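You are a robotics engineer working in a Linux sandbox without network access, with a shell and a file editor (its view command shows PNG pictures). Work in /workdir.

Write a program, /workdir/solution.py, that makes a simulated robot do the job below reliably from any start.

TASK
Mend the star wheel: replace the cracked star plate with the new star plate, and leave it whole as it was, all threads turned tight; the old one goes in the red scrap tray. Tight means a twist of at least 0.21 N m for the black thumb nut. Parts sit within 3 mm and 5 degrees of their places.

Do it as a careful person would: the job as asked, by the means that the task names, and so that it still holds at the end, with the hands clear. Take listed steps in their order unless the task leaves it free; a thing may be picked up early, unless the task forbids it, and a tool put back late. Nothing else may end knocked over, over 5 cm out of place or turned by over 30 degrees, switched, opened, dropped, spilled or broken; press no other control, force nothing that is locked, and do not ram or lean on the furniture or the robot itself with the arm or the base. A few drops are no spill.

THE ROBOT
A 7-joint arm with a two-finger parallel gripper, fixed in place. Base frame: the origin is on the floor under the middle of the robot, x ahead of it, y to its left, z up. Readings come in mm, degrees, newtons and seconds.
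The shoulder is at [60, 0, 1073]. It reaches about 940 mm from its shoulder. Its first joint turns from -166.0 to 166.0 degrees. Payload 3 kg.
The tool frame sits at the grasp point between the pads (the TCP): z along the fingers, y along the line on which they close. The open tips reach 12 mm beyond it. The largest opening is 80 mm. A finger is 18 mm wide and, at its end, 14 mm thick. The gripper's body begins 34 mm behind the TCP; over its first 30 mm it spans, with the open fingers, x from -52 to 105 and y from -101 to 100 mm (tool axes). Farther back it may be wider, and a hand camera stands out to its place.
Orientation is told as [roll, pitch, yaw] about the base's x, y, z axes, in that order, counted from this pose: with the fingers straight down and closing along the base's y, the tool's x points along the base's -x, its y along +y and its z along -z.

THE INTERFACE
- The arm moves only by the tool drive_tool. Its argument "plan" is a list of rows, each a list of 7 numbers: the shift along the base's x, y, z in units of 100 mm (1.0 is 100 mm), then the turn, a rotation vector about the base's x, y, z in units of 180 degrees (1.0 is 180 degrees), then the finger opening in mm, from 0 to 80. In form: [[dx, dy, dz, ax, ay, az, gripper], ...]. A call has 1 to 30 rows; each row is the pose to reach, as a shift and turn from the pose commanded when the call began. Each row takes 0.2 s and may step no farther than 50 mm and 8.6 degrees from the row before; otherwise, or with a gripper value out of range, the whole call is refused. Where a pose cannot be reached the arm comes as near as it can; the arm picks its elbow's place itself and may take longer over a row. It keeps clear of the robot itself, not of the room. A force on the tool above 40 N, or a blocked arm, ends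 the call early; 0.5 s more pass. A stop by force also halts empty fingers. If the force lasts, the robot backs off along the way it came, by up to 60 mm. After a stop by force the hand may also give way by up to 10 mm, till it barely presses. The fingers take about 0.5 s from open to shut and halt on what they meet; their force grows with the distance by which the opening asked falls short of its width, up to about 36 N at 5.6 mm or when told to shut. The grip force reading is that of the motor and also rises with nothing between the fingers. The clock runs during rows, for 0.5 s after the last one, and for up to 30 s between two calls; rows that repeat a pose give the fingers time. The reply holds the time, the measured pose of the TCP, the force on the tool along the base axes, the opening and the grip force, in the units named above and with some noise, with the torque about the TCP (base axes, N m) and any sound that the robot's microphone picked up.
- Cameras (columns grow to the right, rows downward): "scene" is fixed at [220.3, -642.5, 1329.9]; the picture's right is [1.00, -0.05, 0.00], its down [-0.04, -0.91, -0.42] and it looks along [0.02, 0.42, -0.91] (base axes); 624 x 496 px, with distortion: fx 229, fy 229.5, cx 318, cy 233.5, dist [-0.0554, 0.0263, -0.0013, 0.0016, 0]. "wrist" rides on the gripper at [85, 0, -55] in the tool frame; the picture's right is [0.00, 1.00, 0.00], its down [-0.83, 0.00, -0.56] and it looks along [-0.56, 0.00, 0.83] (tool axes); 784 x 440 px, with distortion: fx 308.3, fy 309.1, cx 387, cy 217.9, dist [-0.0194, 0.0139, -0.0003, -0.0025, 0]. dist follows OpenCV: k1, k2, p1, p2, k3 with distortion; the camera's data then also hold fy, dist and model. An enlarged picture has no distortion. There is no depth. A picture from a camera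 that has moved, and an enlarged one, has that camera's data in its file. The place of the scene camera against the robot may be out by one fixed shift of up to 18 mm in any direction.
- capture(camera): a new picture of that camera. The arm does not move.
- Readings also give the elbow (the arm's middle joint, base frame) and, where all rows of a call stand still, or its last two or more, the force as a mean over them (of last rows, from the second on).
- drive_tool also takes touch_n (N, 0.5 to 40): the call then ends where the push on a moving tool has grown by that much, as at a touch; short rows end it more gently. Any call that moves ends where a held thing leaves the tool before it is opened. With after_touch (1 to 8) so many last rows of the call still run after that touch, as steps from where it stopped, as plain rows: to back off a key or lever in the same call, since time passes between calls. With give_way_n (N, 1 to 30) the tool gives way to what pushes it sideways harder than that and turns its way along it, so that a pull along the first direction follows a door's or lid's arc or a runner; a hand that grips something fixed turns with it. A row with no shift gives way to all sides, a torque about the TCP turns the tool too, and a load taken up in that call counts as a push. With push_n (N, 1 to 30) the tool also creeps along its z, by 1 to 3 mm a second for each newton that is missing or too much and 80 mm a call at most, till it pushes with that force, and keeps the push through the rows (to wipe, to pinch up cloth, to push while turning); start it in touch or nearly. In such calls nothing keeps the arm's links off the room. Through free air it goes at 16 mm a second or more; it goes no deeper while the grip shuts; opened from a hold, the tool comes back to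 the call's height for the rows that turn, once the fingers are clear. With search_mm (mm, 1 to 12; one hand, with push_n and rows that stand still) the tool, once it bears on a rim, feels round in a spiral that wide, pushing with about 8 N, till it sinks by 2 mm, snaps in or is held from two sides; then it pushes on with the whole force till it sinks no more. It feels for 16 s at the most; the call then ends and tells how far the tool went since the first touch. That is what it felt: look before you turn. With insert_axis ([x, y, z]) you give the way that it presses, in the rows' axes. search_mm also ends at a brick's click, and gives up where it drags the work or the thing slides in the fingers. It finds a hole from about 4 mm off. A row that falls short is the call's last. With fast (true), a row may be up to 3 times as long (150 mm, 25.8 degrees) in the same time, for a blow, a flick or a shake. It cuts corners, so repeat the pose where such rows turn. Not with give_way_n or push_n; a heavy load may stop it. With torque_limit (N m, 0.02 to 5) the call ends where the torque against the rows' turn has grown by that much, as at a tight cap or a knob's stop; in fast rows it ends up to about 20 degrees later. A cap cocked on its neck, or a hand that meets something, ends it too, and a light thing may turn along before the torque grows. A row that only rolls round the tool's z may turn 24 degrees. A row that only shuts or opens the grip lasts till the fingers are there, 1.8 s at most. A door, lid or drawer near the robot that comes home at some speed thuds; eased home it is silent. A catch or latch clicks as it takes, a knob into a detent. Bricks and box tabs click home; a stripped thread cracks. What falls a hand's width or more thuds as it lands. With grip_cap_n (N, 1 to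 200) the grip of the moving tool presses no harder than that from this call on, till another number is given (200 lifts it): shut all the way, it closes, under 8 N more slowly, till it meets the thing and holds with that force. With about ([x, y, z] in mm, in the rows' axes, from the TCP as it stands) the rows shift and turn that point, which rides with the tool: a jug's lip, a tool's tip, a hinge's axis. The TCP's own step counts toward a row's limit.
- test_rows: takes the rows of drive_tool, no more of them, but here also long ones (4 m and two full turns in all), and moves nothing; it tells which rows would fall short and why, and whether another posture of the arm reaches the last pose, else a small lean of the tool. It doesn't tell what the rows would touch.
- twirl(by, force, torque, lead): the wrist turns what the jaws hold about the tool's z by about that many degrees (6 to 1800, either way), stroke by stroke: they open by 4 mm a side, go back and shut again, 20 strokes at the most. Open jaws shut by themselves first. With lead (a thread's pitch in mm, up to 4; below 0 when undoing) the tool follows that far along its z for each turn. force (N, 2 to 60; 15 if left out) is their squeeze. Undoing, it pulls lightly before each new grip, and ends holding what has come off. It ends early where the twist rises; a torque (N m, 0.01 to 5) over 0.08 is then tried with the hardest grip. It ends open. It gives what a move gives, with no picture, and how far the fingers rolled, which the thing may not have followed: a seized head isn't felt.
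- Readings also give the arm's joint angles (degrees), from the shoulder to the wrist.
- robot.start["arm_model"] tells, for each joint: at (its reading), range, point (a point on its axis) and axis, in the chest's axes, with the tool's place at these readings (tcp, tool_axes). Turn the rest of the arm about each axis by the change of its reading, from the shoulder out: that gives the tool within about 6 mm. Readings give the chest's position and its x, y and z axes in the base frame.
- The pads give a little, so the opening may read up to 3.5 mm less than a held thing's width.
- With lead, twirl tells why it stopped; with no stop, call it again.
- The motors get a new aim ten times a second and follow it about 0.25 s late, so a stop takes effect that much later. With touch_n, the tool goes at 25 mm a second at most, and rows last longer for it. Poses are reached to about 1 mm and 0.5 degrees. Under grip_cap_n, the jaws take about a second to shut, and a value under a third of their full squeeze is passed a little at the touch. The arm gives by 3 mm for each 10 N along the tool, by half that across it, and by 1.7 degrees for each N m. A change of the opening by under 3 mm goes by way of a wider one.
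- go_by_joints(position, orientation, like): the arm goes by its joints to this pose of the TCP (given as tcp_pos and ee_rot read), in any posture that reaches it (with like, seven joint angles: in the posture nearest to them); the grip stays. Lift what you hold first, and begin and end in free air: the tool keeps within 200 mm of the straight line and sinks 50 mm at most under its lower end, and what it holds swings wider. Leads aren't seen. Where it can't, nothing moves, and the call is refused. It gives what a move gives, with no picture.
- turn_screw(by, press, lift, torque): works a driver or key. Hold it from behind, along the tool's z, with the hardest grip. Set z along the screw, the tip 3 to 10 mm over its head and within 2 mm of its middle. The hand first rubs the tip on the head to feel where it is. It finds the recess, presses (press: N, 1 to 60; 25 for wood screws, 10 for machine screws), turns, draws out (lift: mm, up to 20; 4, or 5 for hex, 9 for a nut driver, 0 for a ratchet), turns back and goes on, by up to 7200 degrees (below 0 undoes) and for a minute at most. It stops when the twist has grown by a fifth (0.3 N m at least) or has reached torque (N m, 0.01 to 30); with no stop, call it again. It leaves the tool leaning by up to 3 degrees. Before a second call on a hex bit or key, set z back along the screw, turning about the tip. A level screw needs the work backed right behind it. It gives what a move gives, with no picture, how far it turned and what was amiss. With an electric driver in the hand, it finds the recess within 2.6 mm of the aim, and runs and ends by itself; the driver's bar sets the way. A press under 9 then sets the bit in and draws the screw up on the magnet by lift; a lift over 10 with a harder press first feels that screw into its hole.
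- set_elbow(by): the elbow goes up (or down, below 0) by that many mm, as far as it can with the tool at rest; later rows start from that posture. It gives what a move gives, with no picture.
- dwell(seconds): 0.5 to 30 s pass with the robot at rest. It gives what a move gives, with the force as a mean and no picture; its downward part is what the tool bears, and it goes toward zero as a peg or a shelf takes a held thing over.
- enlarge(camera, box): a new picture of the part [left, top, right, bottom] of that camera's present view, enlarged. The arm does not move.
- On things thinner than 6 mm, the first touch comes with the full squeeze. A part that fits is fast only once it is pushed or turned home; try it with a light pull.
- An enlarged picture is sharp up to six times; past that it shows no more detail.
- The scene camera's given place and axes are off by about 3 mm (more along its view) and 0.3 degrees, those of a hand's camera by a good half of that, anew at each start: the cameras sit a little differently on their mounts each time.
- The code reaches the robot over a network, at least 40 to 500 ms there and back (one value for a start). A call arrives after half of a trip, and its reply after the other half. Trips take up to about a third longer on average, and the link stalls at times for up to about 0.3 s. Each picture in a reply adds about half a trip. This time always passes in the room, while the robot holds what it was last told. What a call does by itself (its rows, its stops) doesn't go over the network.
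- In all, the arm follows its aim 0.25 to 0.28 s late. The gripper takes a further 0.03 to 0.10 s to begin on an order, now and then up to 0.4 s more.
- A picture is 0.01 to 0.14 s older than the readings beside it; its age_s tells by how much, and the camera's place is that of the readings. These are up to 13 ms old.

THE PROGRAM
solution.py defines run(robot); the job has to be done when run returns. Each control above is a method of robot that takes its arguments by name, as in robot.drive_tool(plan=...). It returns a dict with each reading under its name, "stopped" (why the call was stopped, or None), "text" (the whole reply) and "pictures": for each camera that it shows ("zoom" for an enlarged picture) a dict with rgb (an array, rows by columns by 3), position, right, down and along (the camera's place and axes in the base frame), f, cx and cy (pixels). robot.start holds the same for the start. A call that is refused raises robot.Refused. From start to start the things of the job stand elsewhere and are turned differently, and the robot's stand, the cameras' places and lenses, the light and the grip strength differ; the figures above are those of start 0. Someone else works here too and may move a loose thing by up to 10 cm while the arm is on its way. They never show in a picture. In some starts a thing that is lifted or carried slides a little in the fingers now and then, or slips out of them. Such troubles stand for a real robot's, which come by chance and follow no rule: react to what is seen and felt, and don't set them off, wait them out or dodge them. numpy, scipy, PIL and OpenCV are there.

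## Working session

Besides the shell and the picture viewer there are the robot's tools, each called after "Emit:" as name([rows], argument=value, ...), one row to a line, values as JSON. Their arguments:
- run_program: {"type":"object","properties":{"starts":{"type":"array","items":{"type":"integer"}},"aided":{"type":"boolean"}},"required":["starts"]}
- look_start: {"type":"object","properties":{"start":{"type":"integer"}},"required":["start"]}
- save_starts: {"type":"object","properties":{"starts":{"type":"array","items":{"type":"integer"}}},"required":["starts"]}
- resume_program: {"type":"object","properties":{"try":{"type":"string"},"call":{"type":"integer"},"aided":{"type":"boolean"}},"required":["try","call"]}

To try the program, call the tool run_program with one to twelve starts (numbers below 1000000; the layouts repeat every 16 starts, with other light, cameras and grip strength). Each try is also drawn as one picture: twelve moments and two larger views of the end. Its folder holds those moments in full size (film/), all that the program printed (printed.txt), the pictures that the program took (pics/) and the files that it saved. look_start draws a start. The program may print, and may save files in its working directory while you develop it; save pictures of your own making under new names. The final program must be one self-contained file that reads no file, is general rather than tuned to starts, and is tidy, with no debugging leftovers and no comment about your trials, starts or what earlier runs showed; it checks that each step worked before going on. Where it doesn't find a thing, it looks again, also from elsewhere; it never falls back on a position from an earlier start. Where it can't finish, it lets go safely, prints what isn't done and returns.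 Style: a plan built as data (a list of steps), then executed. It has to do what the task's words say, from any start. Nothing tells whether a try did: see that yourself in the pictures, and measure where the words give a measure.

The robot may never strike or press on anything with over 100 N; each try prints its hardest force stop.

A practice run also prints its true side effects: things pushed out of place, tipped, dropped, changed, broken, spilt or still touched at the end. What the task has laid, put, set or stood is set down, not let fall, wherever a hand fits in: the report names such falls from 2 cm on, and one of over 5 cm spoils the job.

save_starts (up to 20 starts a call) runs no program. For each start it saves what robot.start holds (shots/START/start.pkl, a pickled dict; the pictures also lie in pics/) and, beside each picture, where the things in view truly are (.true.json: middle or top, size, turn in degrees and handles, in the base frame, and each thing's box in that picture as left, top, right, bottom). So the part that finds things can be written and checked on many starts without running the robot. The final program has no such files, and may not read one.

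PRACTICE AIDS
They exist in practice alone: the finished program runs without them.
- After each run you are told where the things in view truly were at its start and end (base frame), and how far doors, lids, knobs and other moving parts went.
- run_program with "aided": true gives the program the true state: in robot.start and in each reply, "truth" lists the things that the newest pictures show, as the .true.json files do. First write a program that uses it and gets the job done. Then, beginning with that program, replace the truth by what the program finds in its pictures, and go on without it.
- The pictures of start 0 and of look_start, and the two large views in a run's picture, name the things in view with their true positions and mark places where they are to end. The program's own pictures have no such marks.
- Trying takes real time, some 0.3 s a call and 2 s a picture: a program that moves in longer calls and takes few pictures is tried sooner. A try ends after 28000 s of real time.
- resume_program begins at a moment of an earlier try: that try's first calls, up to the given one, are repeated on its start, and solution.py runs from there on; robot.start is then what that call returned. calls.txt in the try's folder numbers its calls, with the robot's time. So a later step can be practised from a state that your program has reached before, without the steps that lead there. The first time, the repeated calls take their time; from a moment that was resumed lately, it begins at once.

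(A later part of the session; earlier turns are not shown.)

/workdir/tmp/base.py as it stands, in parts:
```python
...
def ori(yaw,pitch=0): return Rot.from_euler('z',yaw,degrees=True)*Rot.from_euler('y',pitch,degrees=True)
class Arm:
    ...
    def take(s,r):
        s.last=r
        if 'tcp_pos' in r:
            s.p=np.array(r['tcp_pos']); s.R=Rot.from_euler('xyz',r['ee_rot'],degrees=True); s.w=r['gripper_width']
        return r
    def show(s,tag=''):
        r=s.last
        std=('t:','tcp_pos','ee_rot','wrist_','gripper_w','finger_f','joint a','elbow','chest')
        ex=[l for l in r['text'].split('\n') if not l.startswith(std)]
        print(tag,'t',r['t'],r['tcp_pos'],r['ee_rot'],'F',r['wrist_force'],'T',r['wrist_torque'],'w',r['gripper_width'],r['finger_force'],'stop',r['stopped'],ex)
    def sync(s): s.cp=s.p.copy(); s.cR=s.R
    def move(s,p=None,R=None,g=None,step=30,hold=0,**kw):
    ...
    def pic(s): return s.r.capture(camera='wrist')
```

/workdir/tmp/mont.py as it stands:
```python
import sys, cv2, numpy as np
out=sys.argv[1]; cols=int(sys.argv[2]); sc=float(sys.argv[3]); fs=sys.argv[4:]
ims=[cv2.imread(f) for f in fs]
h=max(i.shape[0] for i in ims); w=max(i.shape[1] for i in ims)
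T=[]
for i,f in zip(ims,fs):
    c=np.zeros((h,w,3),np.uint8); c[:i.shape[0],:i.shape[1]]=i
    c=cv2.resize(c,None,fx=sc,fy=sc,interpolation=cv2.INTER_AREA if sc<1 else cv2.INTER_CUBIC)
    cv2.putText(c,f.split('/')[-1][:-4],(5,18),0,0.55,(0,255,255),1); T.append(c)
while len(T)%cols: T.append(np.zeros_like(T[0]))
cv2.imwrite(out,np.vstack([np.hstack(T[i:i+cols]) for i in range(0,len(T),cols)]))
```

```bash
cd /workdir; head -14 runs/004_start1/printed.txt | cut -c1-400; cat runs/004_start1/calls.txt | tr '\n' ';'; ls runs/004_start1/pics; python3 tmp/mont.py tmp/m.png 2 1 $(ls runs/004_start1/pics/*wrist.png | tail -5 | sed -n '1p;2p;4p;5p')
```

```text
over t 4.2 [519.5, 519.4, 998.5] [0.1, 0.1, 45.0] F [0.2, -0.4, 0.5] T [0.04, 0.01, 0.0] w 80.2 0.1 stop None ["joints allow a turn about the tool's z of: [120.0, -240.0]"]
['stopped', 'text', 't', 'tcp_pos', 'ee_rot', 'wrist_force', 'wrist_torque', 'gripper_width', 'finger_force', 'joint angles', 'elbow', "joints allow a turn about the tool's z of", 'chest position', 'chest axes', 'truth', 'pictures'] []
m t 5.7 [573.0, 525.1, 899.0] [0.1, 0.0, 45.1] F [-0.8, 0.6, 0.6] T [0.01, -0.01, 0.01] w 80.2 0.1 stop None ["joints allow a turn about the tool's z of: [120.0, -230.0]"]
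servo t 6.7 [572.2, 526.7, 900.3] [0.0, -0.1, 45.1] F [0.5, 0.2, 0.2] T [0.01, -0.03, 0.02] w 80.2 0.1 stop None ["joints allow a turn about the tool's z of: [120.0, -230.0]"]
servo t 7.7 [570.9, 527.0, 900.1] [0.0, -0.1, 45.1] F [-0.6, 0.1, -0.6] T [0.0, 0.01, 0.03] w 80.2 0.0 stop None ["joints allow a turn about the tool's z of: [120.0, -230.0]"]
servo t 8.7 [572.3, 526.6, 899.2] [0.1, 0.0, 44.6] F [-0.3, -0.4, 0.0] T [0.03, -0.05, -0.01] w 80.2 0.0 stop None ["joints allow a turn about the tool's z of: [120.0, -230.0]"]
servo t 9.6 [571.7, 525.9, 900.6] [-0.5, 0.0, 45.1] F [-0.2, 0.2, -0.1] T [0.01, -0.02, 0.02] w 80.2 0.0 stop None ["joints allow a turn about the tool's z of: [120.0, -230.0]"]
still t 10.6 [571.8, 526.0, 900.5] [-0.4, 0.1, 45.1] F [-0.4, 0.2, 0.2] T [0.01, 0.02, 0.03] w 80.2 0.0 stop None ['mean force: [-0.15, -0.36, 0.14]', "joints allow a turn about the tool's z of: [120.0, -230.0]"]
still t 11.5 [571.8, 526.0, 900.5] [-0.4, 0.1, 45.1] F [0.0, 0.5, -1.0] T [0.01, 0.01, 0.02] w 80.2 0.1 stop None ['mean force: [0.28, -0.04, 0.29]', "joints allow a turn about the tool's z of: [120.0, -230.0]"]
down t 14.7 [571.0, 526.5, 852.4] [-0.4, 0.1, 45.1] F [-0.3, 0.8, 0.3] T [0.01, 0.01, 0.01] w 44.4 0.0 stop None ["joints allow a turn about the tool's z of: [130.0, -230.0]"]
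shut t 17.8 [571.2, 526.1, 852.4] [-0.4, 0.1, 45.1] F [0.8, -2.0, 0.3] T [0.0, 0.01, 0.0] w 27.3 12.6 stop None ['mean force: [0.55, -1.22, 0.15]', "joints allow a turn about the tool's z of: [130.0, -230.0]"]
open t 19.1 [570.9, 526.5, 852.6] [-0.4, 0.1, 45.1] F [0.8, -0.6, 0.2] T [0.02, -0.01, 0.01] w 39.5 0.0 stop None ['mean force: [0.03, -0.23, 0.06]', "joints allow a turn about the tool's z of: [130.0, -230.0]"]
twirl t 70.9 [571.3, 527.8, 854.9] [1.0, -0.2, -135.2] F [-0.6, 0.1, -0.3] T [0.04, -0.01, 0.0] w 42.3 0.0 stop None ['mean force: [-0.03, -0.35, 0.08]', 'fingers rolled: -720.0', 'strokes: 5']
[19.2, 55.7, 38.4, 76.8, -37.4, 60.5, -160.7]
1 4.2 s drive_tool;2 5.7 s drive_tool;3 6.7 s drive_tool;4 7.7 s drive_tool;5 8.7 s drive_tool;6 9.6 s drive_tool;7 10.6 s drive_tool;8 11.5 s drive_tool;9 11.7 s capture;10 14.7 s drive_tool;11 14.9 s capture;12 17.8 s drive_tool;13 19.1 s drive_tool;14 70.9 s twirl;15 71.1 s capture;16 131.2 s twirl;17 131.4 s capture;18 188.9 s twirl;19 189.1 s capture;000_scene.json
000_scene.png
000_wrist.json
000_wrist.png
011_wrist.json
011_wrist.png
013_wrist.json
013_wrist.png
019_wrist.json
019_wrist.png
022_wrist.json
022_wrist.png
025_wrist.json
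025_wrist.png
```

View /workdir/tmp/m.png

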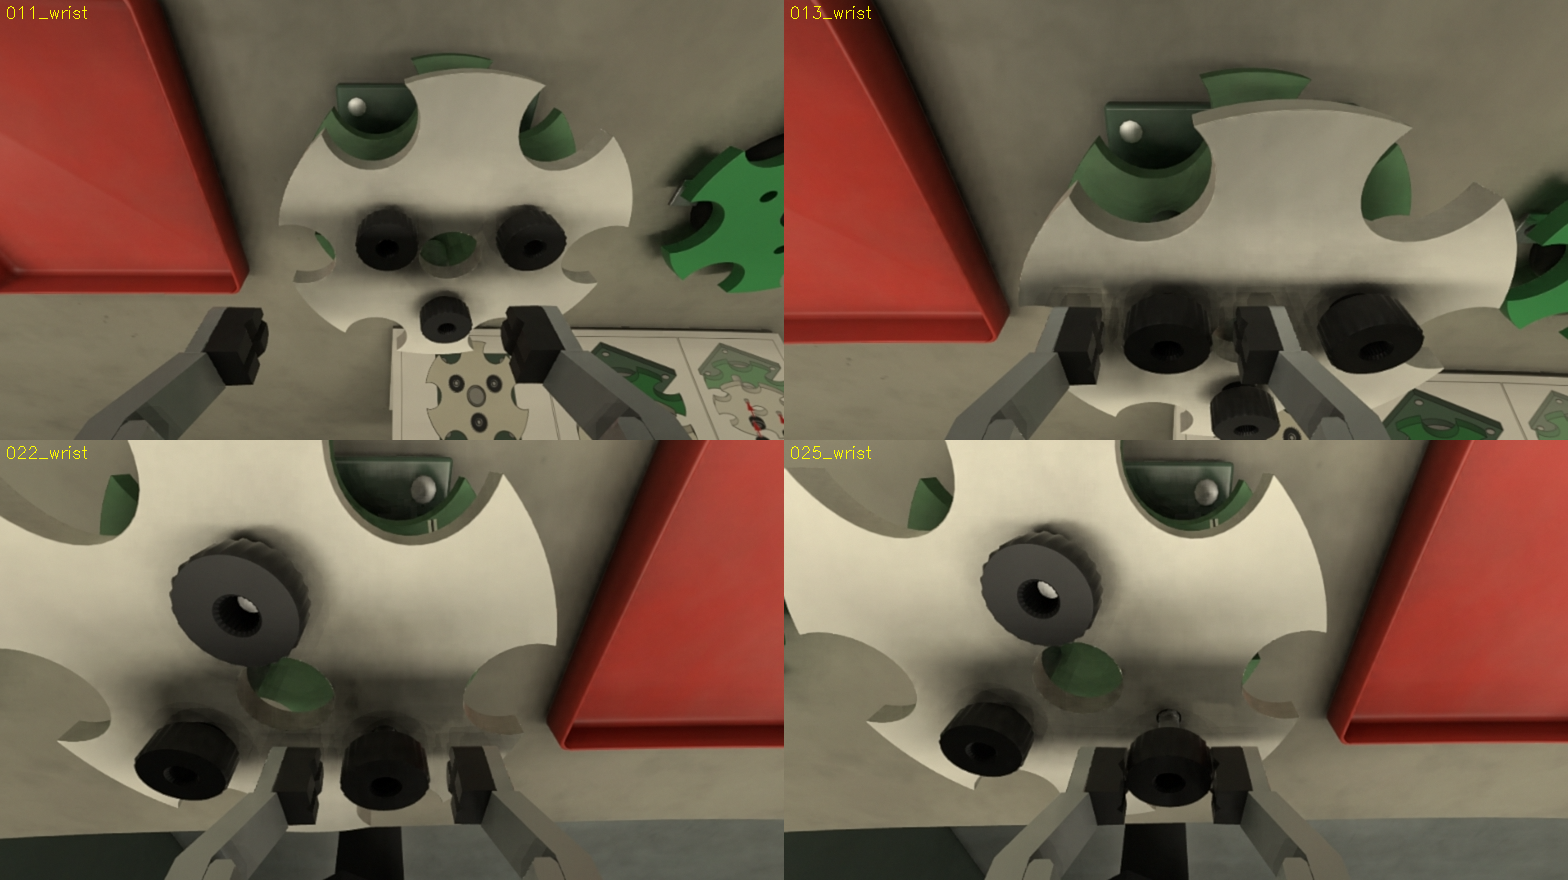

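```bash
cd /workdir; cat tmp/base.py > solution.py; cat >> solution.py <<'E'
def run(robot):
    a=Arm(robot)
    R=ori(45)
    a.move([520,520,950],R)
    def rep(t): print('%-10s'%t,np.round(a.p-a.cp,1),np.round((a.R*a.cR.inv()).as_rotvec(degrees=True),1),a.last['t'])
    rep('start')
    for d in (0.1,0.3,1,3,10):
        for k in range(4):
            a.move(a.cp+[0,0,-d]); rep(f'z{-d}')
    for d in (0.1,0.3,1,3):
        for k in range(4):
            a.move(a.cp+[d,0,0]); rep(f'x{d}')
    for k in range(4):
        a.move(R=ori(0.2)*a.cR); rep('yaw.2')
    for k in range(4):
        a.move(a.cp+[0,0,5],hold=5); rep('z5hold')
    for k in range(4):
        a.move(a.cp+[0,0,-5],touch_n=5); rep('z5touch')
    for k in range(4):
        a.move(a.cp+[0,0,5],step=0.5); rep('z5slow')
    for k in range(3):
        a.move(g=60-k*10); rep('grip')
    for k in range(2):
        a.take(robot.dwell(seconds=2)); rep('dwell')
E
```

```text
(no output)
```

Emit:
run_program(starts=[1])

```text
start 1: the program ran to its end; ended at 74 s after 58 calls; force stops 0; side effects: none; picture: runs/005_start1/film.png
truly, at the start (base frame, mm): new star plate middle [382.0, 764.0, 763.0], turned -33.0 degrees; spacer middle [572.0, 527.0, 806.0], turned -45.0 degrees; white star plate middle [562.0, 562.0, 831.0], turned -45.0 degrees; black thumb nut middle [588.0, 588.0, 844.0], turned -45.0 degrees; black thumb nut middle [526.0, 572.0, 844.0], turned -45.0 degrees; black thumb nut middle [572.0, 527.0, 844.0], turned -45.0 degrees; cracked star plate middle [562.0, 562.0, 781.0], turned -45.0 degrees; red scrap tray top [749.0, 368.0, 744.0], turned -45.0 degrees
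truly, at the end (base frame, mm): new star plate middle [382.0, 764.0, 763.0], turned -33.0 degrees; spacer middle [588.0, 588.0, 806.0], turned -45.0 degrees; white star plate middle [562.0, 562.0, 831.0], turned -45.0 degrees; black thumb nut middle [588.0, 588.0, 844.0], turned -45.0 degrees; black thumb nut middle [526.0, 572.0, 844.0], turned -45.0 degrees; black thumb nut middle [572.0, 527.0, 844.0], turned -45.0 degrees; cracked star plate middle [562.0, 562.0, 781.0], turned -45.0 degrees; red scrap tray top [749.0, 368.0, 744.0], turned -45.0 degrees; scrap tray middle [749.0, 368.0, 754.0], turned -45.0 degrees; leaflet middle [631.0, 890.0, 873.0], turned -46.0 degrees
 10.6
z-0.3      [-0.3  0.8  0.5] [-0.1  0.2  0.1] 11.6
z-1        [ 0.3 -0.2  0.4] [-0.   0.1  0.1] 12.6
z-1        [-0.2  0.8 -0.1] [-0.1  0.2  0.1] 13.5
z-1        [0.  0.9 0.1] [-0.   0.1  0.1] 14.5
z-1        [-0.1  0.8  0.1] [-0.   0.1  0.1] 15.4
z-3        [-0.1  0.9 -0.4] [-0.   0.1  0.1] 16.4
z-3        [ 0.   0.9 -0.9] [-0.1  0.2  0.1] 17.4
z-3        [-0.4  0.5 -0.5] [-0.   0.1  0.1] 18.3
z-3        [ 0.5  1.3 -0.7] [-0.   0.1  0.1] 19.3
z-10       [-1.6  1.7 -0.3] [-0.   0.1  0.1] 20.3
z-10       [-1.   0.7 -0.5] [-0.   0.1  0.1] 21.2
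z-10       [-0.5 -0.2 -1.8] [-0.1  0.2  0.1] 22.2
z-10       [ 0.  -0.2 -0.3] [-0.   0.1  0.1] 23.1
x0.1       [-0.2 -0.4 -0.4] [-0.   0.1  0.1] 24.1
x0.1       [-0.3 -0.4 -0.4] [-0.   0.1  0.1] 25.1
x0.1       [-0.6 -0.4 -1.6] [-0.   0.1  0.1] 26.1
x0.1       [-0.7 -0.4 -1.6] [-0.   0.1  0.1] 27.0
x0.3       [-0.2  0.2 -0.2] [-0.1  0.2  0.1] 27.9
x0.3       [-0.5  0.2 -0.1] [-0.   0.1  0.1] 28.9
x0.3       [ 0.1  0.7 -0.3] [-0.1  0.2  0.1] 29.8
x0.3       [-0.2  0.7 -0.2] [-0.   0.1  0.1] 30.8
x1         [ 0.3  0.4 -0.4] [-0.1  0.2  0.1] 31.8
x1         [ 0.1  0.9 -0.2] [-0.1  0.2  0.1] 32.7
x1         [ 0.3  1.6 -0.2] [-0.1  0.2  0.1] 33.7
x1         [ 0.4  1.1 -0.3] [-0.1  0.2  0.1] 34.6
x3         [-0.7 -0.1  0.7] [-0.1  0.2  0.1] 35.6
x3         [ 0.  -0.9  0.7] [-0.1  0.2  0.1] 36.5
x3         [-0.2  0.   0.6] [-0.   0.1  0.1] 37.5
x3         [-0.9 -0.1 -0.2] [-0.1  0.2  0.1] 38.5
yaw.2      [-1.  -0.1 -0.2] [-0.   0.1 -0.1] 39.4
yaw.2      [-0.6 -0.7 -0.7] [-0.1  0.2  0.1] 40.4
yaw.2      [-0.2  0.8 -0.3] [-0.1  0.2 -0. ] 41.3
yaw.2      [-0.1  0.8 -0.1] [-0.   0.1 -0.2] 42.2
z5hold     [ 0.1  0.6 -0.2] [-0.   0.1 -0.2] 44.2
z5hold     [-0.8  0.  -0.3] [-0.   0.1 -0.2] 46.1
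z5hold     [ 0.   0.5 -0.2] [-0.   0.1 -0.2] 48.1
z5hold     [-1.1  0.1 -0.8] [-0.   0.1 -0.2] 50.0
z5touch    [-0.4 -1.3  0.2] [-0.1  0.2 -0.2] 51.0
z5touch    [-0.4 -1.1  1. ] [-0.1  0.2 -0.2] 52.0
z5touch    [0.  0.3 1.3] [-0.1  0.2 -0.2] 53.0
z5touch    [ 0.8 -0.6  1.2] [-0.   0.1 -0.2] 54.0
z5slow     [-0.2  0.2 -0.4] [-0.   0.1 -0.2] 56.7
z5slow     [-0.8  0.9  0.3] [-0.   0.1 -0.2] 59.5
z5slow     [ 0.8  0.6 -0.3] [-0.1  0.2 -0.2] 62.2
z5slow     [-0.9 -0.8 -0.7] [-0.   0.1 -0.2] 64.9
grip       [-0.9 -0.7 -0.7] [-0.   0.1 -0.2] 66.1
grip       [-1.  -0.7 -0.7] [-0.   0.1 -0.2] 67.2
grip       [-0.9 -0.7 -0.7] [-0.   0.1 -0.2] 68.4
dwell      [-1.  -0.7 -0.7] [-0.   0.1 -0.2] 71.1
dwell      [-1.  -0.7 -0.7] [-0.   0.1 -0.2] 73.8
```

```bash
cd /workdir; cat $(ls -d runs/* | tail -1)/printed.txt
```

```text
start      [-0.4  0.3 -1.8] [-0.1  0.1  0.2] 4.0
z-0.1      [ 0.8 -0.4 -1. ] [-0.1  0.2  0.1] 4.9
z-0.1      [ 0.3 -0.1 -1. ] [-0.   0.1  0.1] 5.8
z-0.1      [ 0.1 -0.1 -0.8] [-0.   0.1  0.1] 6.8
z-0.1      [ 0.2 -0.1 -0.7] [-0.   0.1  0.1] 7.7
z-0.3      [ 0.2 -0.1 -0.4] [-0.   0.1  0.1] 8.7
z-0.3      [ 0.2 -0.1 -0.1] [-0.   0.1  0.1] 9.7
z-0.3      [-0.3  0.8  0.2] [-0.1  0.2  0.1] 10.6
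z-0.3      [-0.3  0.8  0.5] [-0.1  0.2  0.1] 11.6
z-1        [ 0.3 -0.2  0.4] [-0.   0.1  0.1] 12.6
z-1        [-0.2  0.8 -0.1] [-0.1  0.2  0.1] 13.5
z-1        [0.  0.9 0.1] [-0.   0.1  0.1] 14.5
z-1        [-0.1  0.8  0.1] [-0.   0.1  0.1] 15.4
z-3        [-0.1  0.9 -0.4] [-0.   0.1  0.1] 16.4
z-3        [ 0.   0.9 -0.9] [-0.1  0.2  0.1] 17.4
z-3        [-0.4  0.5 -0.5] [-0.   0.1  0.1] 18.3
z-3        [ 0.5  1.3 -0.7] [-0.   0.1  0.1] 19.3
z-10       [-1.6  1.7 -0.3] [-0.   0.1  0.1] 20.3
z-10       [-1.   0.7 -0.5] [-0.   0.1  0.1] 21.2
z-10       [-0.5 -0.2 -1.8] [-0.1  0.2  0.1] 22.2
z-10       [ 0.  -0.2 -0.3] [-0.   0.1  0.1] 23.1
x0.1       [-0.2 -0.4 -0.4] [-0.   0.1  0.1] 24.1
x0.1       [-0.3 -0.4 -0.4] [-0.   0.1  0.1] 25.1
x0.1       [-0.6 -0.4 -1.6] [-0.   0.1  0.1] 26.1
x0.1       [-0.7 -0.4 -1.6] [-0.   0.1  0.1] 27.0
x0.3       [-0.2  0.2 -0.2] [-0.1  0.2  0.1] 27.9
x0.3       [-0.5  0.2 -0.1] [-0.   0.1  0.1] 28.9
x0.3       [ 0.1  0.7 -0.3] [-0.1  0.2  0.1] 29.8
x0.3       [-0.2  0.7 -0.2] [-0.   0.1  0.1] 30.8
x1         [ 0.3  0.4 -0.4] [-0.1  0.2  0.1] 31.8
x1         [ 0.1  0.9 -0.2] [-0.1  0.2  0.1] 32.7
x1         [ 0.3  1.6 -0.2] [-0.1  0.2  0.1] 33.7
x1         [ 0.4  1.1 -0.3] [-0.1  0.2  0.1] 34.6
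x3         [-0.7 -0.1  0.7] [-0.1  0.2  0.1] 35.6
x3         [ 0.  -0.9  0.7] [-0.1  0.2  0.1] 36.5
x3         [-0.2  0.   0.6] [-0.   0.1  0.1] 37.5
x3         [-0.9 -0.1 -0.2] [-0.1  0.2  0.1] 38.5
yaw.2      [-1.  -0.1 -0.2] [-0.   0.1 -0.1] 39.4
yaw.2      [-0.6 -0.7 -0.7] [-0.1  0.2  0.1] 40.4
yaw.2      [-0.2  0.8 -0.3] [-0.1  0.2 -0. ] 41.3
yaw.2      [-0.1  0.8 -0.1] [-0.   0.1 -0.2] 42.2
z5hold     [ 0.1  0.6 -0.2] [-0.   0.1 -0.2] 44.2
z5hold     [-0.8  0.  -0.3] [-0.   0.1 -0.2] 46.1
z5hold     [ 0.   0.5 -0.2] [-0.   0.1 -0.2] 48.1
z5hold     [-1.1  0.1 -0.8] [-0.   0.1 -0.2] 50.0
z5touch    [-0.4 -1.3  0.2] [-0.1  0.2 -0.2] 51.0
z5touch    [-0.4 -1.1  1. ] [-0.1  0.2 -0.2] 52.0
z5touch    [0.  0.3 1.3] [-0.1  0.2 -0.2] 53.0
z5touch    [ 0.8 -0.6  1.2] [-0.   0.1 -0.2] 54.0
z5slow     [-0.2  0.2 -0.4] [-0.   0.1 -0.2] 56.7
z5slow     [-0.8  0.9  0.3] [-0.   0.1 -0.2] 59.5
z5slow     [ 0.8  0.6 -0.3] [-0.1  0.2 -0.2] 62.2
z5slow     [-0.9 -0.8 -0.7] [-0.   0.1 -0.2] 64.9
grip       [-0.9 -0.7 -0.7] [-0.   0.1 -0.2] 66.1
grip       [-1.  -0.7 -0.7] [-0.   0.1 -0.2] 67.2
grip       [-0.9 -0.7 -0.7] [-0.   0.1 -0.2] 68.4
dwell      [-1.  -0.7 -0.7] [-0.   0.1 -0.2] 71.1
dwell      [-1.  -0.7 -0.7] [-0.   0.1 -0.2] 73.8
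```

```bash
cd /workdir; cat >> tmp/base.py <<'E'
    def yaw(s): return np.degrees(np.arctan2(*(s.cR.apply([1,0,0])[1::-1])))
    def turn_to(s,yaw,p=None):
        d=(yaw-s.yaw()+180)%360-180
        j7=s.last['joint angles'][6]
        d=min((d,d-360,d+360),key=lambda x:abs(j7-x+45))
        y0=s.yaw(); n=int(np.ceil(abs(d)/120)) or 1; p0=s.cp.copy(); p=p0 if p is None else np.array(p,float)
        for k in range(1,n+1): s.move(p0+(p-p0)*k/n,ori(y0+d*k/n))
def bench(c,yaw):
    a=np.radians(yaw); U=np.array([np.cos(a),np.sin(a),0]); V=np.array([-np.sin(a),np.cos(a),0])
    return lambda u,v,z: np.array([c[0],c[1],0.])+u*U+v*V+[0,0,z]
def tr(r,n): return [(t['centre'],t['yaw'],t['tilt']) for t in r['truth'] if n in t['name'] and 'centre' in t]
E
cat tmp/base.py > solution.py; cat >> solution.py <<'E'
def run(robot):
    a=Arm(robot)
    Y=45; B=bench((562.1,562.1),Y); R=ori(Y)
    a.move(B(-60,0,1000),R); a.pic()
    a.turn_to(Y+180,B(0,0,940)); a.pic()
    a.turn_to(Y+90,B(0,0,940)); a.pic()
    a.turn_to(Y,B(0,0,940)); a.pic()
    studs=[(37,0),(-18.5,32),(-18.5,-32)]
    for i,(u,v) in enumerate(studs):
        a.move(B(u,v,890),R,g=44); a.move(B(u,v,850.5),step=15,touch_n=5); a.show('down')
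        for k in range(3):
            a.take(robot.twirl(by=-1800,force=30,torque=1.0,lead=-1.25)); a.show('twirl'); print(a.last['joint angles'])
            if a.last['stopped']: break
        a.sync(); a.g=0
        a.move(a.cp+[0,0,25],step=10); a.show('up'); print(tr(a.pic(),'nut'))
        a.turn_to(Y,B(-170,-50-50*i,890))
        a.move(B(-170,-50-50*i,775)); print(tr(a.pic(),'nut'))
        a.move(B(-170,-50-50*i,745),step=2,touch_n=3); a.show('set')
        a.move(g=44); a.move(a.cp+[0,0,50]); print(tr(a.pic(),'nut'))
        a.move(a.cp+[0,0,80])
    a.move(B(0,0,900),R,g=60); a.pic()
    robot.enlarge(camera='wrist',box=[280,170,500,350])
    a.move(B(0,37,880),g=59); a.pic()
    a.move(B(0,37,840),step=10,touch_n=5); a.show('down'); a.pic()
    a.move(g=0,hold=3); a.show('shut'); a.pic()
    a.move(a.cp+[0,0,30],step=3); a.show('lift'); print(tr(a.pic(),'white'))
    a.move(hold=5); a.show('weigh')
E
```

```text
(no output)
```

Emit:
run_program(starts=[1], aided=true)

```text
start 1: the program ran to its end; ended at 567 s after 69 calls; force stops 0; side effects: star upper is still touched; picture: runs/006_start1/film.png
truly, at the start (base frame, mm): new star plate middle [382.0, 764.0, 763.0], turned -33.0 degrees; spacer middle [572.0, 527.0, 806.0], turned -45.0 degrees; white star plate middle [562.0, 562.0, 831.0], turned -45.0 degrees; black thumb nut middle [588.0, 588.0, 844.0], turned -45.0 degrees; black thumb nut middle [526.0, 572.0, 844.0], turned -45.0 degrees; black thumb nut middle [572.0, 527.0, 844.0], turned -45.0 degrees; cracked star plate middle [562.0, 562.0, 781.0], turned -45.0 degrees; red scrap tray top [749.0, 368.0, 744.0], turned -45.0 degrees
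truly, at the end (base frame, mm): new star plate middle [382.0, 764.0, 763.0], turned -33.0 degrees; spacer middle [588.0, 588.0, 806.0], turned -45.0 degrees; spacer middle [526.0, 572.0, 806.0], turned -45.0 degrees; white star plate middle [562.0, 561.0, 860.0], turned -45.0 degrees; black thumb nut middle [477.0, 407.0, 748.0], turned -48.0 degrees; cracked star plate middle [562.0, 562.0, 781.0], turned -45.0 degrees; leaflet middle [631.0, 890.0, 873.0], turned -46.0 degrees; scrap tray middle [749.0, 368.0, 754.0], turned -45.0 degrees
T [0.0, 0.0, -0.04] w 42.3 0.1 stop None ['mean force: [-0.03, 0.19, 0.03]', 'fingers rolled: -930.0', 'strokes: 6']
[16.4, 57.2, 42.1, 77.4, -40.3, 60.3, -190.2]
twirl t 516.4 [571.3, 526.2, 855.7] [-0.5, 0.1, -105.1] F [0.7, 0.2, 0.0] T [0.03, 0.01, -0.02] w 42.3 0.1 stop None ['mean force: [0.04, 0.09, 0.3]', 'fingers rolled: -900.0', 'strokes: 6']
[16.4, 57.0, 42.1, 77.1, -39.5, 61.0, -190.5]
twirl t 533.8 [572.4, 526.3, 861.0] [-0.5, 0.2, -105.2] F [-1.1, 0.6, 0.3] T [0.0, -0.01, -0.02] w 27.4 24.8 stop it has come off its thread and is still held ['fingers rolled: -180.0', 'strokes: 2', 'stopped: it has come off its thread and is still held']
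[16.4, 56.6, 42.2, 76.9, -39.1, 61.4, -190.6]
up t 535.2 [573.0, 526.4, 886.2] [-0.5, 0.1, -105.2] F [-1.1, 0.0, -0.4] T [0.01, -0.01, -0.01] w 27.0 41.2 stop None ["joints allow a turn about the tool's z of: [340.0, -20.0]"]
[([477.0, 407.0, 748.0], -48.0, 0), ([512.0, 370.0, 748.0], -46.0, 0), ([573.0, 527.0, 881.0], 164.0, 1)]
[([477.0, 407.0, 748.0], -48.0, 0), ([512.0, 370.0, 748.0], -46.0, 0), ([549.0, 337.0, 771.0], -45.0, 0)]
set t 547.8 [547.1, 336.3, 753.6] [0.2, -0.1, 45.5] F [-0.7, 0.0, 0.3] T [0.01, 0.02, -0.01] w 27.0 40.9 stop stopped in row 13: the force on the tool changed by as much as was asked; the commanded pose now lies on the row's line, as far along as the tool got ["joints allow a turn about the tool's z of: [160.0, -240.0]", "stopped in row 13: the force on the tool changed by as much as was asked; the commanded pose now lies on the row's line, as far along as the tool got"]
[([477.0, 407.0, 748.0], -48.0, 0), ([510.0, 373.0, 748.0], -46.0, 0), ([547.0, 336.0, 748.0], -46.0, 0)]
down t 559.4 [536.6, 587.7, 839.8] [-0.3, 0.2, 44.9] F [-0.6, -0.1, -0.3] T [0.02, 0.04, -0.02] w 59.2 0.0 stop None ["joints allow a turn about the tool's z of: [120.0, -230.0]"]
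shut t 561.5 [536.1, 588.1, 840.0] [-0.2, 0.0, 45.0] F [-0.7, 3.7, -0.9] T [0.08, 0.0, 0.04] w 48.1 41.4 stop None ['mean force: [-0.95, 2.13, -0.11]', "joints allow a turn about the tool's z of: [120.0, -230.0]"]
lift t 564.6 [535.6, 587.6, 869.0] [-0.1, 0.1, 44.9] F [-0.2, 0.3, -0.9] T [0.05, 0.02, 0.01] w 48.1 41.9 stop None ["joints allow a turn about the tool's z of: [120.0, -230.0]"]
[([562.0, 561.0, 860.0], -45.0, 0)]
weigh t 566.9 [535.5, 587.6, 868.8] [-0.1, 0.1, 44.9] F [0.1, 0.4, -2.6] T [0.02, 0.03, 0.02] w 48.1 41.6 stop None ['mean force: [0.23, 0.01, -1.37]', "joints allow a turn about the tool's z of: [120.0, -230.0]"]
```

```bash
cd /workdir; R=runs/006_start1; grep -E "^(twirl|set|down)" $R/printed.txt | cut -c1-260 | head -14; ls $R/pics/*.png | tr '\n' ' '; python3 tmp/mont.py tmp/m.png 2 1 $(ls $R/pics/*.png | tail -10 | sed -n '1p;3p;5p;6p;9p;10p')
```

```text
down t 22.1 [589.9, 588.3, 851.1] [0.1, 0.1, 45.2] F [0.2, 1.4, 0.1] T [0.02, 0.02, 0.0] w 43.9 0.0 stop None ["joints allow a turn about the tool's z of: [120.0, -220.0]"]
twirl t 87.0 [587.9, 589.6, 854.7] [0.2, 0.5, -115.1] F [-0.4, 0.3, -0.3] T [0.01, 0.0, -0.03] w 42.5 0.1 stop None ['mean force: [0.03, -0.09, -0.29]', 'fingers rolled: -920.0', 'strokes: 6']
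twirl t 160.9 [588.2, 588.1, 859.0] [-0.7, 0.3, -114.0] F [-0.3, 0.2, -0.1] T [0.0, -0.02, 0.01] w 42.0 0.1 stop None ['mean force: [0.09, -0.04, 0.17]', 'fingers rolled: -900.0', 'strokes: 6']
twirl t 178.4 [588.3, 589.2, 865.9] [-0.5, 0.3, -114.1] F [-0.1, 0.0, -1.1] T [0.01, 0.0, 0.01] w 27.0 24.6 stop it has come off its thread and is still held ['fingers rolled: -180.0', 'strokes: 2', 'stopped: it has come off its thread and is still held']
set t 191.8 [477.3, 406.7, 756.7] [0.0, 0.0, 45.0] F [-0.3, -0.1, 1.1] T [0.02, 0.0, -0.02] w 27.1 40.9 stop stopped in row 11: the force on the tool changed by as much as was asked; the commanded pose now lies on the row's line, as far along as the tool got [
down t 200.3 [526.7, 571.1, 850.9] [0.0, 0.0, 45.0] F [0.2, -0.6, 0.6] T [0.0, -0.03, -0.01] w 43.9 0.1 stop None ["joints allow a turn about the tool's z of: [130.0, -240.0]"]
twirl t 265.9 [526.2, 572.5, 854.0] [0.6, 0.0, -94.5] F [-0.1, -0.1, -1.1] T [-0.03, 0.0, 0.0] w 42.6 0.0 stop None ['mean force: [0.09, 0.06, -0.24]', 'fingers rolled: -940.0', 'strokes: 6']
twirl t 338.9 [526.3, 572.0, 857.6] [0.2, 0.6, -94.2] F [-0.8, 1.0, -0.5] T [-0.04, -0.01, -0.04] w 42.6 0.0 stop None ['mean force: [-0.06, 0.02, -0.23]', 'fingers rolled: -900.0', 'strokes: 6']
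twirl t 355.9 [526.5, 572.3, 863.8] [0.1, 0.6, -94.3] F [0.6, 0.1, -0.6] T [0.02, -0.04, -0.01] w 27.3 26.2 stop it has come off its thread and is still held ['fingers rolled: -180.0', 'strokes: 2', 'stopped: it has come off its thread and is still held']
set t 370.0 [512.2, 370.1, 755.4] [0.1, -0.1, 44.7] F [-0.7, 0.2, 0.6] T [-0.04, -0.04, 0.03] w 27.1 40.7 stop stopped in row 12: the force on the tool changed by as much as was asked; the commanded pose now lies on the row's line, as far along as the tool got
down t 378.2 [572.2, 526.3, 848.7] [0.0, 0.0, 45.2] F [0.8, -0.1, -0.3] T [0.01, -0.02, 0.01] w 44.1 0.0 stop None ["joints allow a turn about the tool's z of: [130.0, -230.0]"]
twirl t 443.2 [571.6, 526.6, 852.5] [0.1, 0.3, -104.8] F [0.8, 0.6, 0.5] T [0.0, 0.0, -0.04] w 42.3 0.1 stop None ['mean force: [-0.03, 0.19, 0.03]', 'fingers rolled: -930.0', 'strokes: 6']
twirl t 516.4 [571.3, 526.2, 855.7] [-0.5, 0.1, -105.1] F [0.7, 0.2, 0.0] T [0.03, 0.01, -0.02] w 42.3 0.1 stop None ['mean force: [0.04, 0.09, 0.3]', 'fingers rolled: -900.0', 'strokes: 6']
twirl t 533.8 [572.4, 526.3, 861.0] [-0.5, 0.2, -105.2] F [-1.1, 0.6, 0.3] T [0.0, -0.01, -0.02] w 27.4 24.8 stop it has come off its thread and is still held ['fingers rolled: -180.0', 'strokes: 2', 'stopped: it has come off its thread and is still held']
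runs/006_start1/pics/000_scene.png runs/006_start1/pics/000_wrist.png runs/006_start1/pics/002_wrist.png runs/006_start1/pics/006_wrist.png runs/006_start1/pics/009_wrist.png runs/006_start1/pics/011_wrist.png runs/006_start1/pics/022_wrist.png runs/006_start1/pics/027_wrist.png runs/006_start1/pics/031_wrist.png runs/006_start1/pics/043_wrist.png runs/006_start1/pics/047_wrist.png runs/006_start1/pics/051_wrist.png runs/006_start1/pics/062_wrist.png runs/006_start1/pics/067_wrist.png runs/006_start1/pics/071_wrist.png runs/006_start1/pics/074_wrist.png runs/006_start1/pics/075_zoom.png runs/006_start1/pics/077_wrist.png runs/006_start1/pics/079_wrist.png runs/006_start1/pics/081_wrist.png runs/006_start1/pics/083_wrist.png 
```

View /workdir/tmp/m.png

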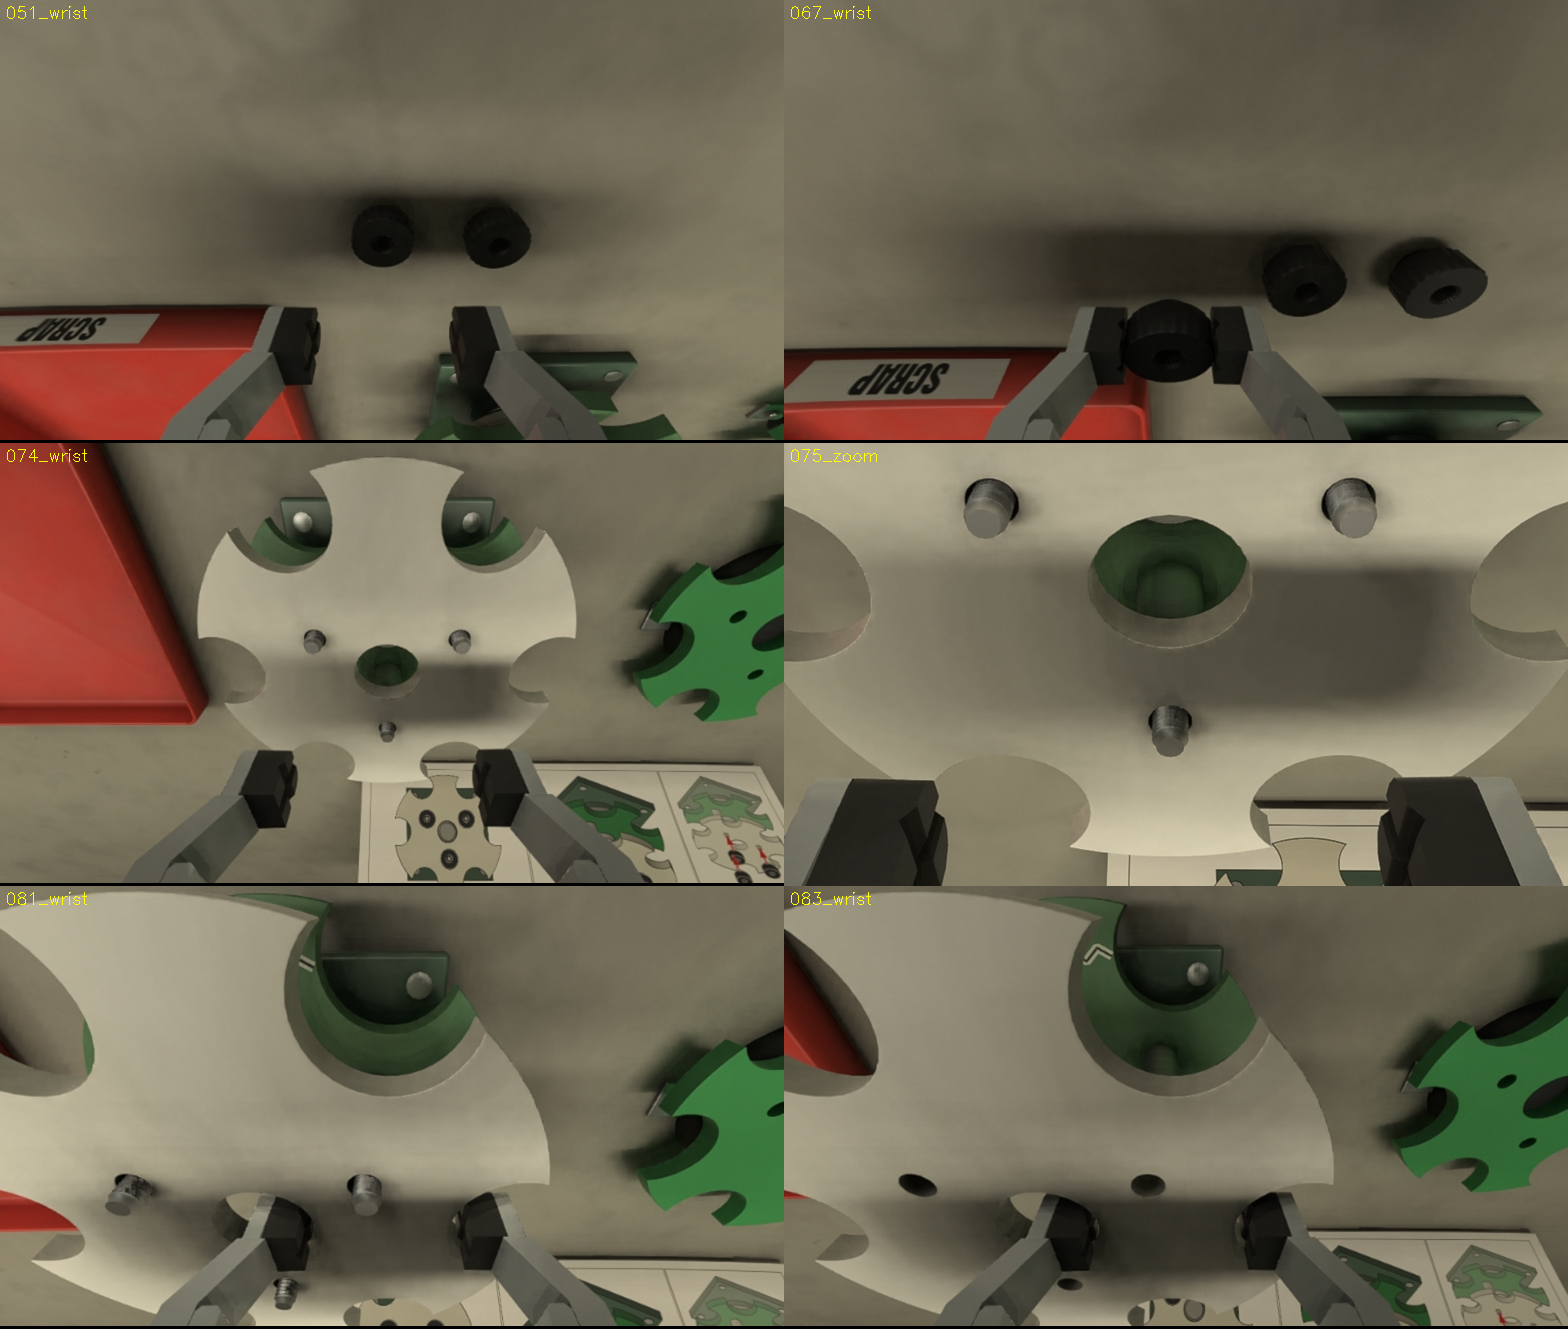

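```bash
cd /workdir; sed -i "s/print(tag,'t',r\['t'\].*/print(tag,'t',r['t'],r['tcp_pos'],r['ee_rot'],'F',r['wrist_force'],'T',r['wrist_torque'],'w',r['gripper_width'],r['finger_force'],[l[:110] for l in ex if not l.startswith('joints allow')])/" tmp/base.py; cat tmp/base.py > solution.py; cat >> solution.py <<'E'
def run(robot):
    a=Arm(robot); a.g=0
    Y=45; B=bench((562.1,562.1),Y); R=ori(Y)
    a.move(B(-180,197,875),R,step=20); a.move(B(-180,197,775),step=20)
    a.move(B(-180,197,745),step=2,touch_n=4); a.show('set')
    a.move(g=59); a.move(a.cp+[0,0,30],step=10); a.move(B(-180,160,850)); print(tr(a.pic(),'white'))
    a.move(B(-100,80,900))
    a.move(B(0,0,900),R,g=36); a.pic(); robot.enlarge(camera='wrist',box=[280,130,500,330])
    studs=[(37,0),(-18.5,32),(-18.5,-32)]
    for i,(u,v) in enumerate(studs):
        a.move(B(u,v,880),R,g=36); a.move(B(u,v,819),step=10,touch_n=5); a.show('down')
        a.move(g=0,hold=2); a.show('shut')
        a.move(a.cp+[0,0,80],step=5); a.show('up'); print(tr(a.pic(),'spacer'))
        a.move(B(-225,-30-65*i,890)); a.move(B(-225,-30-65*i,790))
        a.move(B(-225,-30-65*i,765),step=2,touch_n=3); a.show('set')
        a.move(g=36); a.move(a.cp+[0,0,50],step=10); print(tr(a.pic(),'spacer'))
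        a.move(a.cp+[0,0,80])
    a.move(B(0,0,900),R,g=46); a.pic(); robot.enlarge(camera='wrist',box=[280,130,500,330])
    a.move(B(-69,0,880)); a.pic()
    a.move(B(-69,0,790),step=10,touch_n=5); a.show('down'); a.pic()
    a.move(g=0,hold=3); a.show('shut'); a.pic()
    for k in range(4):
        a.move(a.cp+[0,0,20],step=3,touch_n=15); a.show('lift'); print(tr(a.pic(),'cracked'))
    a.move(hold=5); a.show('weigh')
E
```

```text
(no output)
```

Emit:
resume_program(try="006_start1", call=69, aided=true)

```text
start 1: the program ran to its end; ended at 674 s after 65 calls; force stops 0; side effects: star cracked is still touched; picture: runs/007_start1/film.png
truly, at the start (base frame, mm): new star plate middle [382.0, 764.0, 763.0], turned -33.0 degrees; spacer middle [572.0, 527.0, 806.0], turned -45.0 degrees; white star plate middle [562.0, 562.0, 831.0], turned -45.0 degrees; black thumb nut middle [588.0, 588.0, 844.0], turned -45.0 degrees; black thumb nut middle [526.0, 572.0, 844.0], turned -45.0 degrees; black thumb nut middle [572.0, 527.0, 844.0], turned -45.0 degrees; cracked star plate middle [562.0, 562.0, 781.0], turned -45.0 degrees; red scrap tray top [749.0, 368.0, 744.0], turned -45.0 degrees
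truly, at the end (base frame, mm): new star plate middle [382.0, 764.0, 763.0], turned -33.0 degrees; white star plate middle [323.0, 547.0, 745.0], turned -45.0 degrees; black thumb nut middle [475.0, 409.0, 748.0], turned -44.0 degrees; black thumb nut middle [512.0, 372.0, 748.0], turned -58.0 degrees; cracked star plate middle [562.0, 562.0, 790.0], turned -45.0 degrees; scrap tray middle [749.0, 368.0, 754.0], turned -45.0 degrees; leaflet middle [631.0, 890.0, 873.0], turned -46.0 degrees
 ([527.0, 571.0, 887.0], -45.0, 0), ([572.0, 527.0, 806.0], -45.0, 0)]
set t 623.7 [470.9, 335.6, 772.0] [0.0, 0.2, 44.9] F [-0.4, 0.7, 0.8] T [0.0, 0.0, 0.01] w 17.6 41.8 ['stopped in row 12: the force on the tool changed by as much as was asked; the commanded pose now lies on the r']
[([424.0, 382.0, 760.0], -45.0, 0), ([472.0, 336.0, 760.0], -45.0, 0), ([572.0, 527.0, 806.0], -45.0, 0)]
down t 633.8 [570.5, 526.0, 818.1] [0.0, 0.2, 44.9] F [0.2, 0.2, -1.0] T [-0.04, 0.03, -0.03] w 36.6 0.0 []
shut t 635.3 [570.4, 526.1, 817.8] [0.0, 0.2, 44.9] F [0.5, -0.1, 0.4] T [0.02, 0.02, -0.01] w 17.6 41.8 ['mean force: [-0.14, 0.26, 0.03]']
up t 639.2 [570.6, 526.4, 898.9] [0.0, 0.2, 44.9] F [-0.7, 0.6, -0.6] T [-0.01, -0.01, 0.0] w 17.6 41.5 []
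[([424.0, 382.0, 760.0], -45.0, 0), ([472.0, 336.0, 760.0], -45.0, 0), ([572.0, 527.0, 887.0], -45.0, 0)]
set t 646.8 [515.6, 289.5, 771.8] [0.0, -0.1, 45.0] F [-1.0, -0.2, 1.2] T [0.01, -0.01, 0.01] w 17.6 41.7 ['stopped in row 11: the force on the tool changed by as much as was asked; the commanded pose now lies on the r']
[([424.0, 382.0, 760.0], -45.0, 0), ([472.0, 336.0, 760.0], -45.0, 0), ([516.0, 291.0, 760.0], -45.0, 0)]
down t 660.9 [512.8, 512.2, 789.1] [0.0, -0.1, 44.9] F [-0.5, -0.9, 0.6] T [0.02, 0.01, -0.01] w 46.6 0.0 []
shut t 663.0 [512.8, 512.2, 789.4] [0.0, -0.1, 44.9] F [-0.2, 0.3, -0.3] T [0.04, -0.01, -0.02] w 34.8 41.9 ['mean force: [0.15, -0.21, 0.1]']
lift t 665.5 [513.7, 513.3, 809.2] [0.1, 0.0, 44.8] F [0.1, 2.8, -3.5] T [0.01, 0.07, -0.13] w 34.5 42.2 []
[([562.0, 562.0, 789.0], -45.0, 9)]
lift t 667.4 [513.6, 513.8, 811.3] [0.0, -0.3, 44.7] F [2.7, 3.7, -5.3] T [0.14, -0.09, -0.13] w 34.5 42.2 ['stopped in row 4: the force on the tool changed by as much as was asked; the commanded pose now lies on the ro']
[([562.0, 562.0, 789.0], -45.0, 10)]
lift t 669.4 [513.6, 513.8, 811.7] [0.1, -0.3, 44.7] F [2.8, 2.9, -4.8] T [0.06, -0.09, -0.02] w 34.5 42.0 ['stopped in row 4: the force on the tool changed by as much as was asked; the commanded pose now lies on the ro']
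[([562.0, 562.0, 790.0], -45.0, 10)]
lift t 671.5 [513.6, 514.0, 812.1] [0.0, -0.3, 44.7] F [-0.2, 0.9, -5.6] T [0.07, -0.12, 0.0] w 34.5 41.5 ['stopped in row 5: the force on the tool changed by as much as was asked; the commanded pose now lies on the ro']
[([562.0, 562.0, 790.0], -45.0, 10)]
weigh t 673.8 [513.6, 513.9, 811.7] [0.0, -0.3, 44.7] F [-1.1, -0.3, -3.7] T [0.1, -0.1, -0.02] w 34.5 41.9 ['mean force: [-0.52, -0.48, -4.06]']
```

```bash
cd /workdir; R=$(ls -d runs/* | tail -1); cat $R/printed.txt | head -18| cut -c1-260; ls $R/pics/*.png | xargs -n1 basename | tr '\n' ' '
```

```text
set t 572.8 [296.3, 574.3, 760.6] [-0.4, 0.0, 45.0] F [-0.1, -0.8, -0.5] T [-0.04, -0.07, 0.0] w 47.8 41.5 ['stopped in row 9: the force on the tool changed by as much as was asked; the commanded pose now lies on the ro']
[([323.0, 547.0, 745.0], -45.0, 0)]
down t 587.3 [588.5, 588.2, 818.8] [0.0, -0.1, 45.0] F [0.1, 1.1, -0.3] T [0.0, 0.0, -0.01] w 35.7 0.0 []
shut t 588.9 [588.5, 588.1, 818.8] [0.0, -0.2, 45.0] F [0.2, -0.6, -0.3] T [-0.03, 0.03, 0.0] w 17.6 41.4 ['mean force: [0.04, 0.16, 0.26]']
up t 592.8 [588.7, 586.6, 898.7] [0.0, -0.1, 45.0] F [0.1, 0.2, 0.4] T [0.01, -0.01, 0.0] w 17.6 42.0 []
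[([589.0, 587.0, 886.0], -45.0, 0), ([526.0, 572.0, 806.0], -45.0, 0), ([572.0, 527.0, 806.0], -45.0, 0)]
set t 600.3 [423.9, 382.2, 772.8] [0.0, -0.2, 45.1] F [0.4, -0.3, -0.1] T [0.04, 0.02, 0.03] w 17.6 42.0 ['stopped in row 12: the force on the tool changed by as much as was asked; the commanded pose now lies on the r']
[([424.0, 382.0, 760.0], -45.0, 0), ([526.0, 572.0, 806.0], -45.0, 0), ([572.0, 527.0, 806.0], -45.0, 0)]
down t 610.7 [526.2, 570.5, 818.1] [0.0, 0.1, 45.0] F [0.4, 0.0, -0.2] T [0.04, 0.04, 0.01] w 36.5 0.1 []
shut t 612.2 [526.2, 570.4, 818.0] [0.0, 0.2, 45.0] F [-0.5, -0.5, 0.2] T [-0.03, -0.01, -0.03] w 17.6 41.6 ['mean force: [-0.36, 0.32, 0.03]']
up t 616.2 [526.4, 570.7, 898.7] [0.0, 0.2, 44.9] F [1.2, -0.1, -0.5] T [-0.04, 0.03, 0.01] w 17.6 41.5 []
[([424.0, 382.0, 760.0], -45.0, 0), ([527.0, 571.0, 887.0], -45.0, 0), ([572.0, 527.0, 806.0], -45.0, 0)]
set t 623.7 [470.9, 335.6, 772.0] [0.0, 0.2, 44.9] F [-0.4, 0.7, 0.8] T [0.0, 0.0, 0.01] w 17.6 41.8 ['stopped in row 12: the force on the tool changed by as much as was asked; the commanded pose now lies on the r']
[([424.0, 382.0, 760.0], -45.0, 0), ([472.0, 336.0, 760.0], -45.0, 0), ([572.0, 527.0, 806.0], -45.0, 0)]
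down t 633.8 [570.5, 526.0, 818.1] [0.0, 0.2, 44.9] F [0.2, 0.2, -1.0] T [-0.04, 0.03, -0.03] w 36.6 0.0 []
shut t 635.3 [570.4, 526.1, 817.8] [0.0, 0.2, 44.9] F [0.5, -0.1, 0.4] T [0.02, 0.02, -0.01] w 17.6 41.8 ['mean force: [-0.14, 0.26, 0.03]']
up t 639.2 [570.6, 526.4, 898.9] [0.0, 0.2, 44.9] F [-0.7, 0.6, -0.6] T [-0.01, -0.01, 0.0] w 17.6 41.5 []
[([424.0, 382.0, 760.0], -45.0, 0), ([472.0, 336.0, 760.0], -45.0, 0), ([572.0, 527.0, 887.0], -45.0, 0)]
093_wrist.png 096_wrist.png 097_zoom.png 102_wrist.png 109_wrist.png 115_wrist.png 121_wrist.png 128_wrist.png 134_wrist.png 137_wrist.png 138_zoom.png 140_wrist.png 142_wrist.png 144_wrist.png 146_wrist.png 148_wrist.png 151_wrist.png 153_wrist.png 
```

```bash
cd /workdir; R=runs/007_start1/pics; python3 tmp/mont.py tmp/m.png 2 1 $R/097_zoom.png $R/102_wrist.png $R/138_zoom.png $R/140_wrist.png $R/144_wrist.png $R/146_wrist.png
```

```text
(no output)
```

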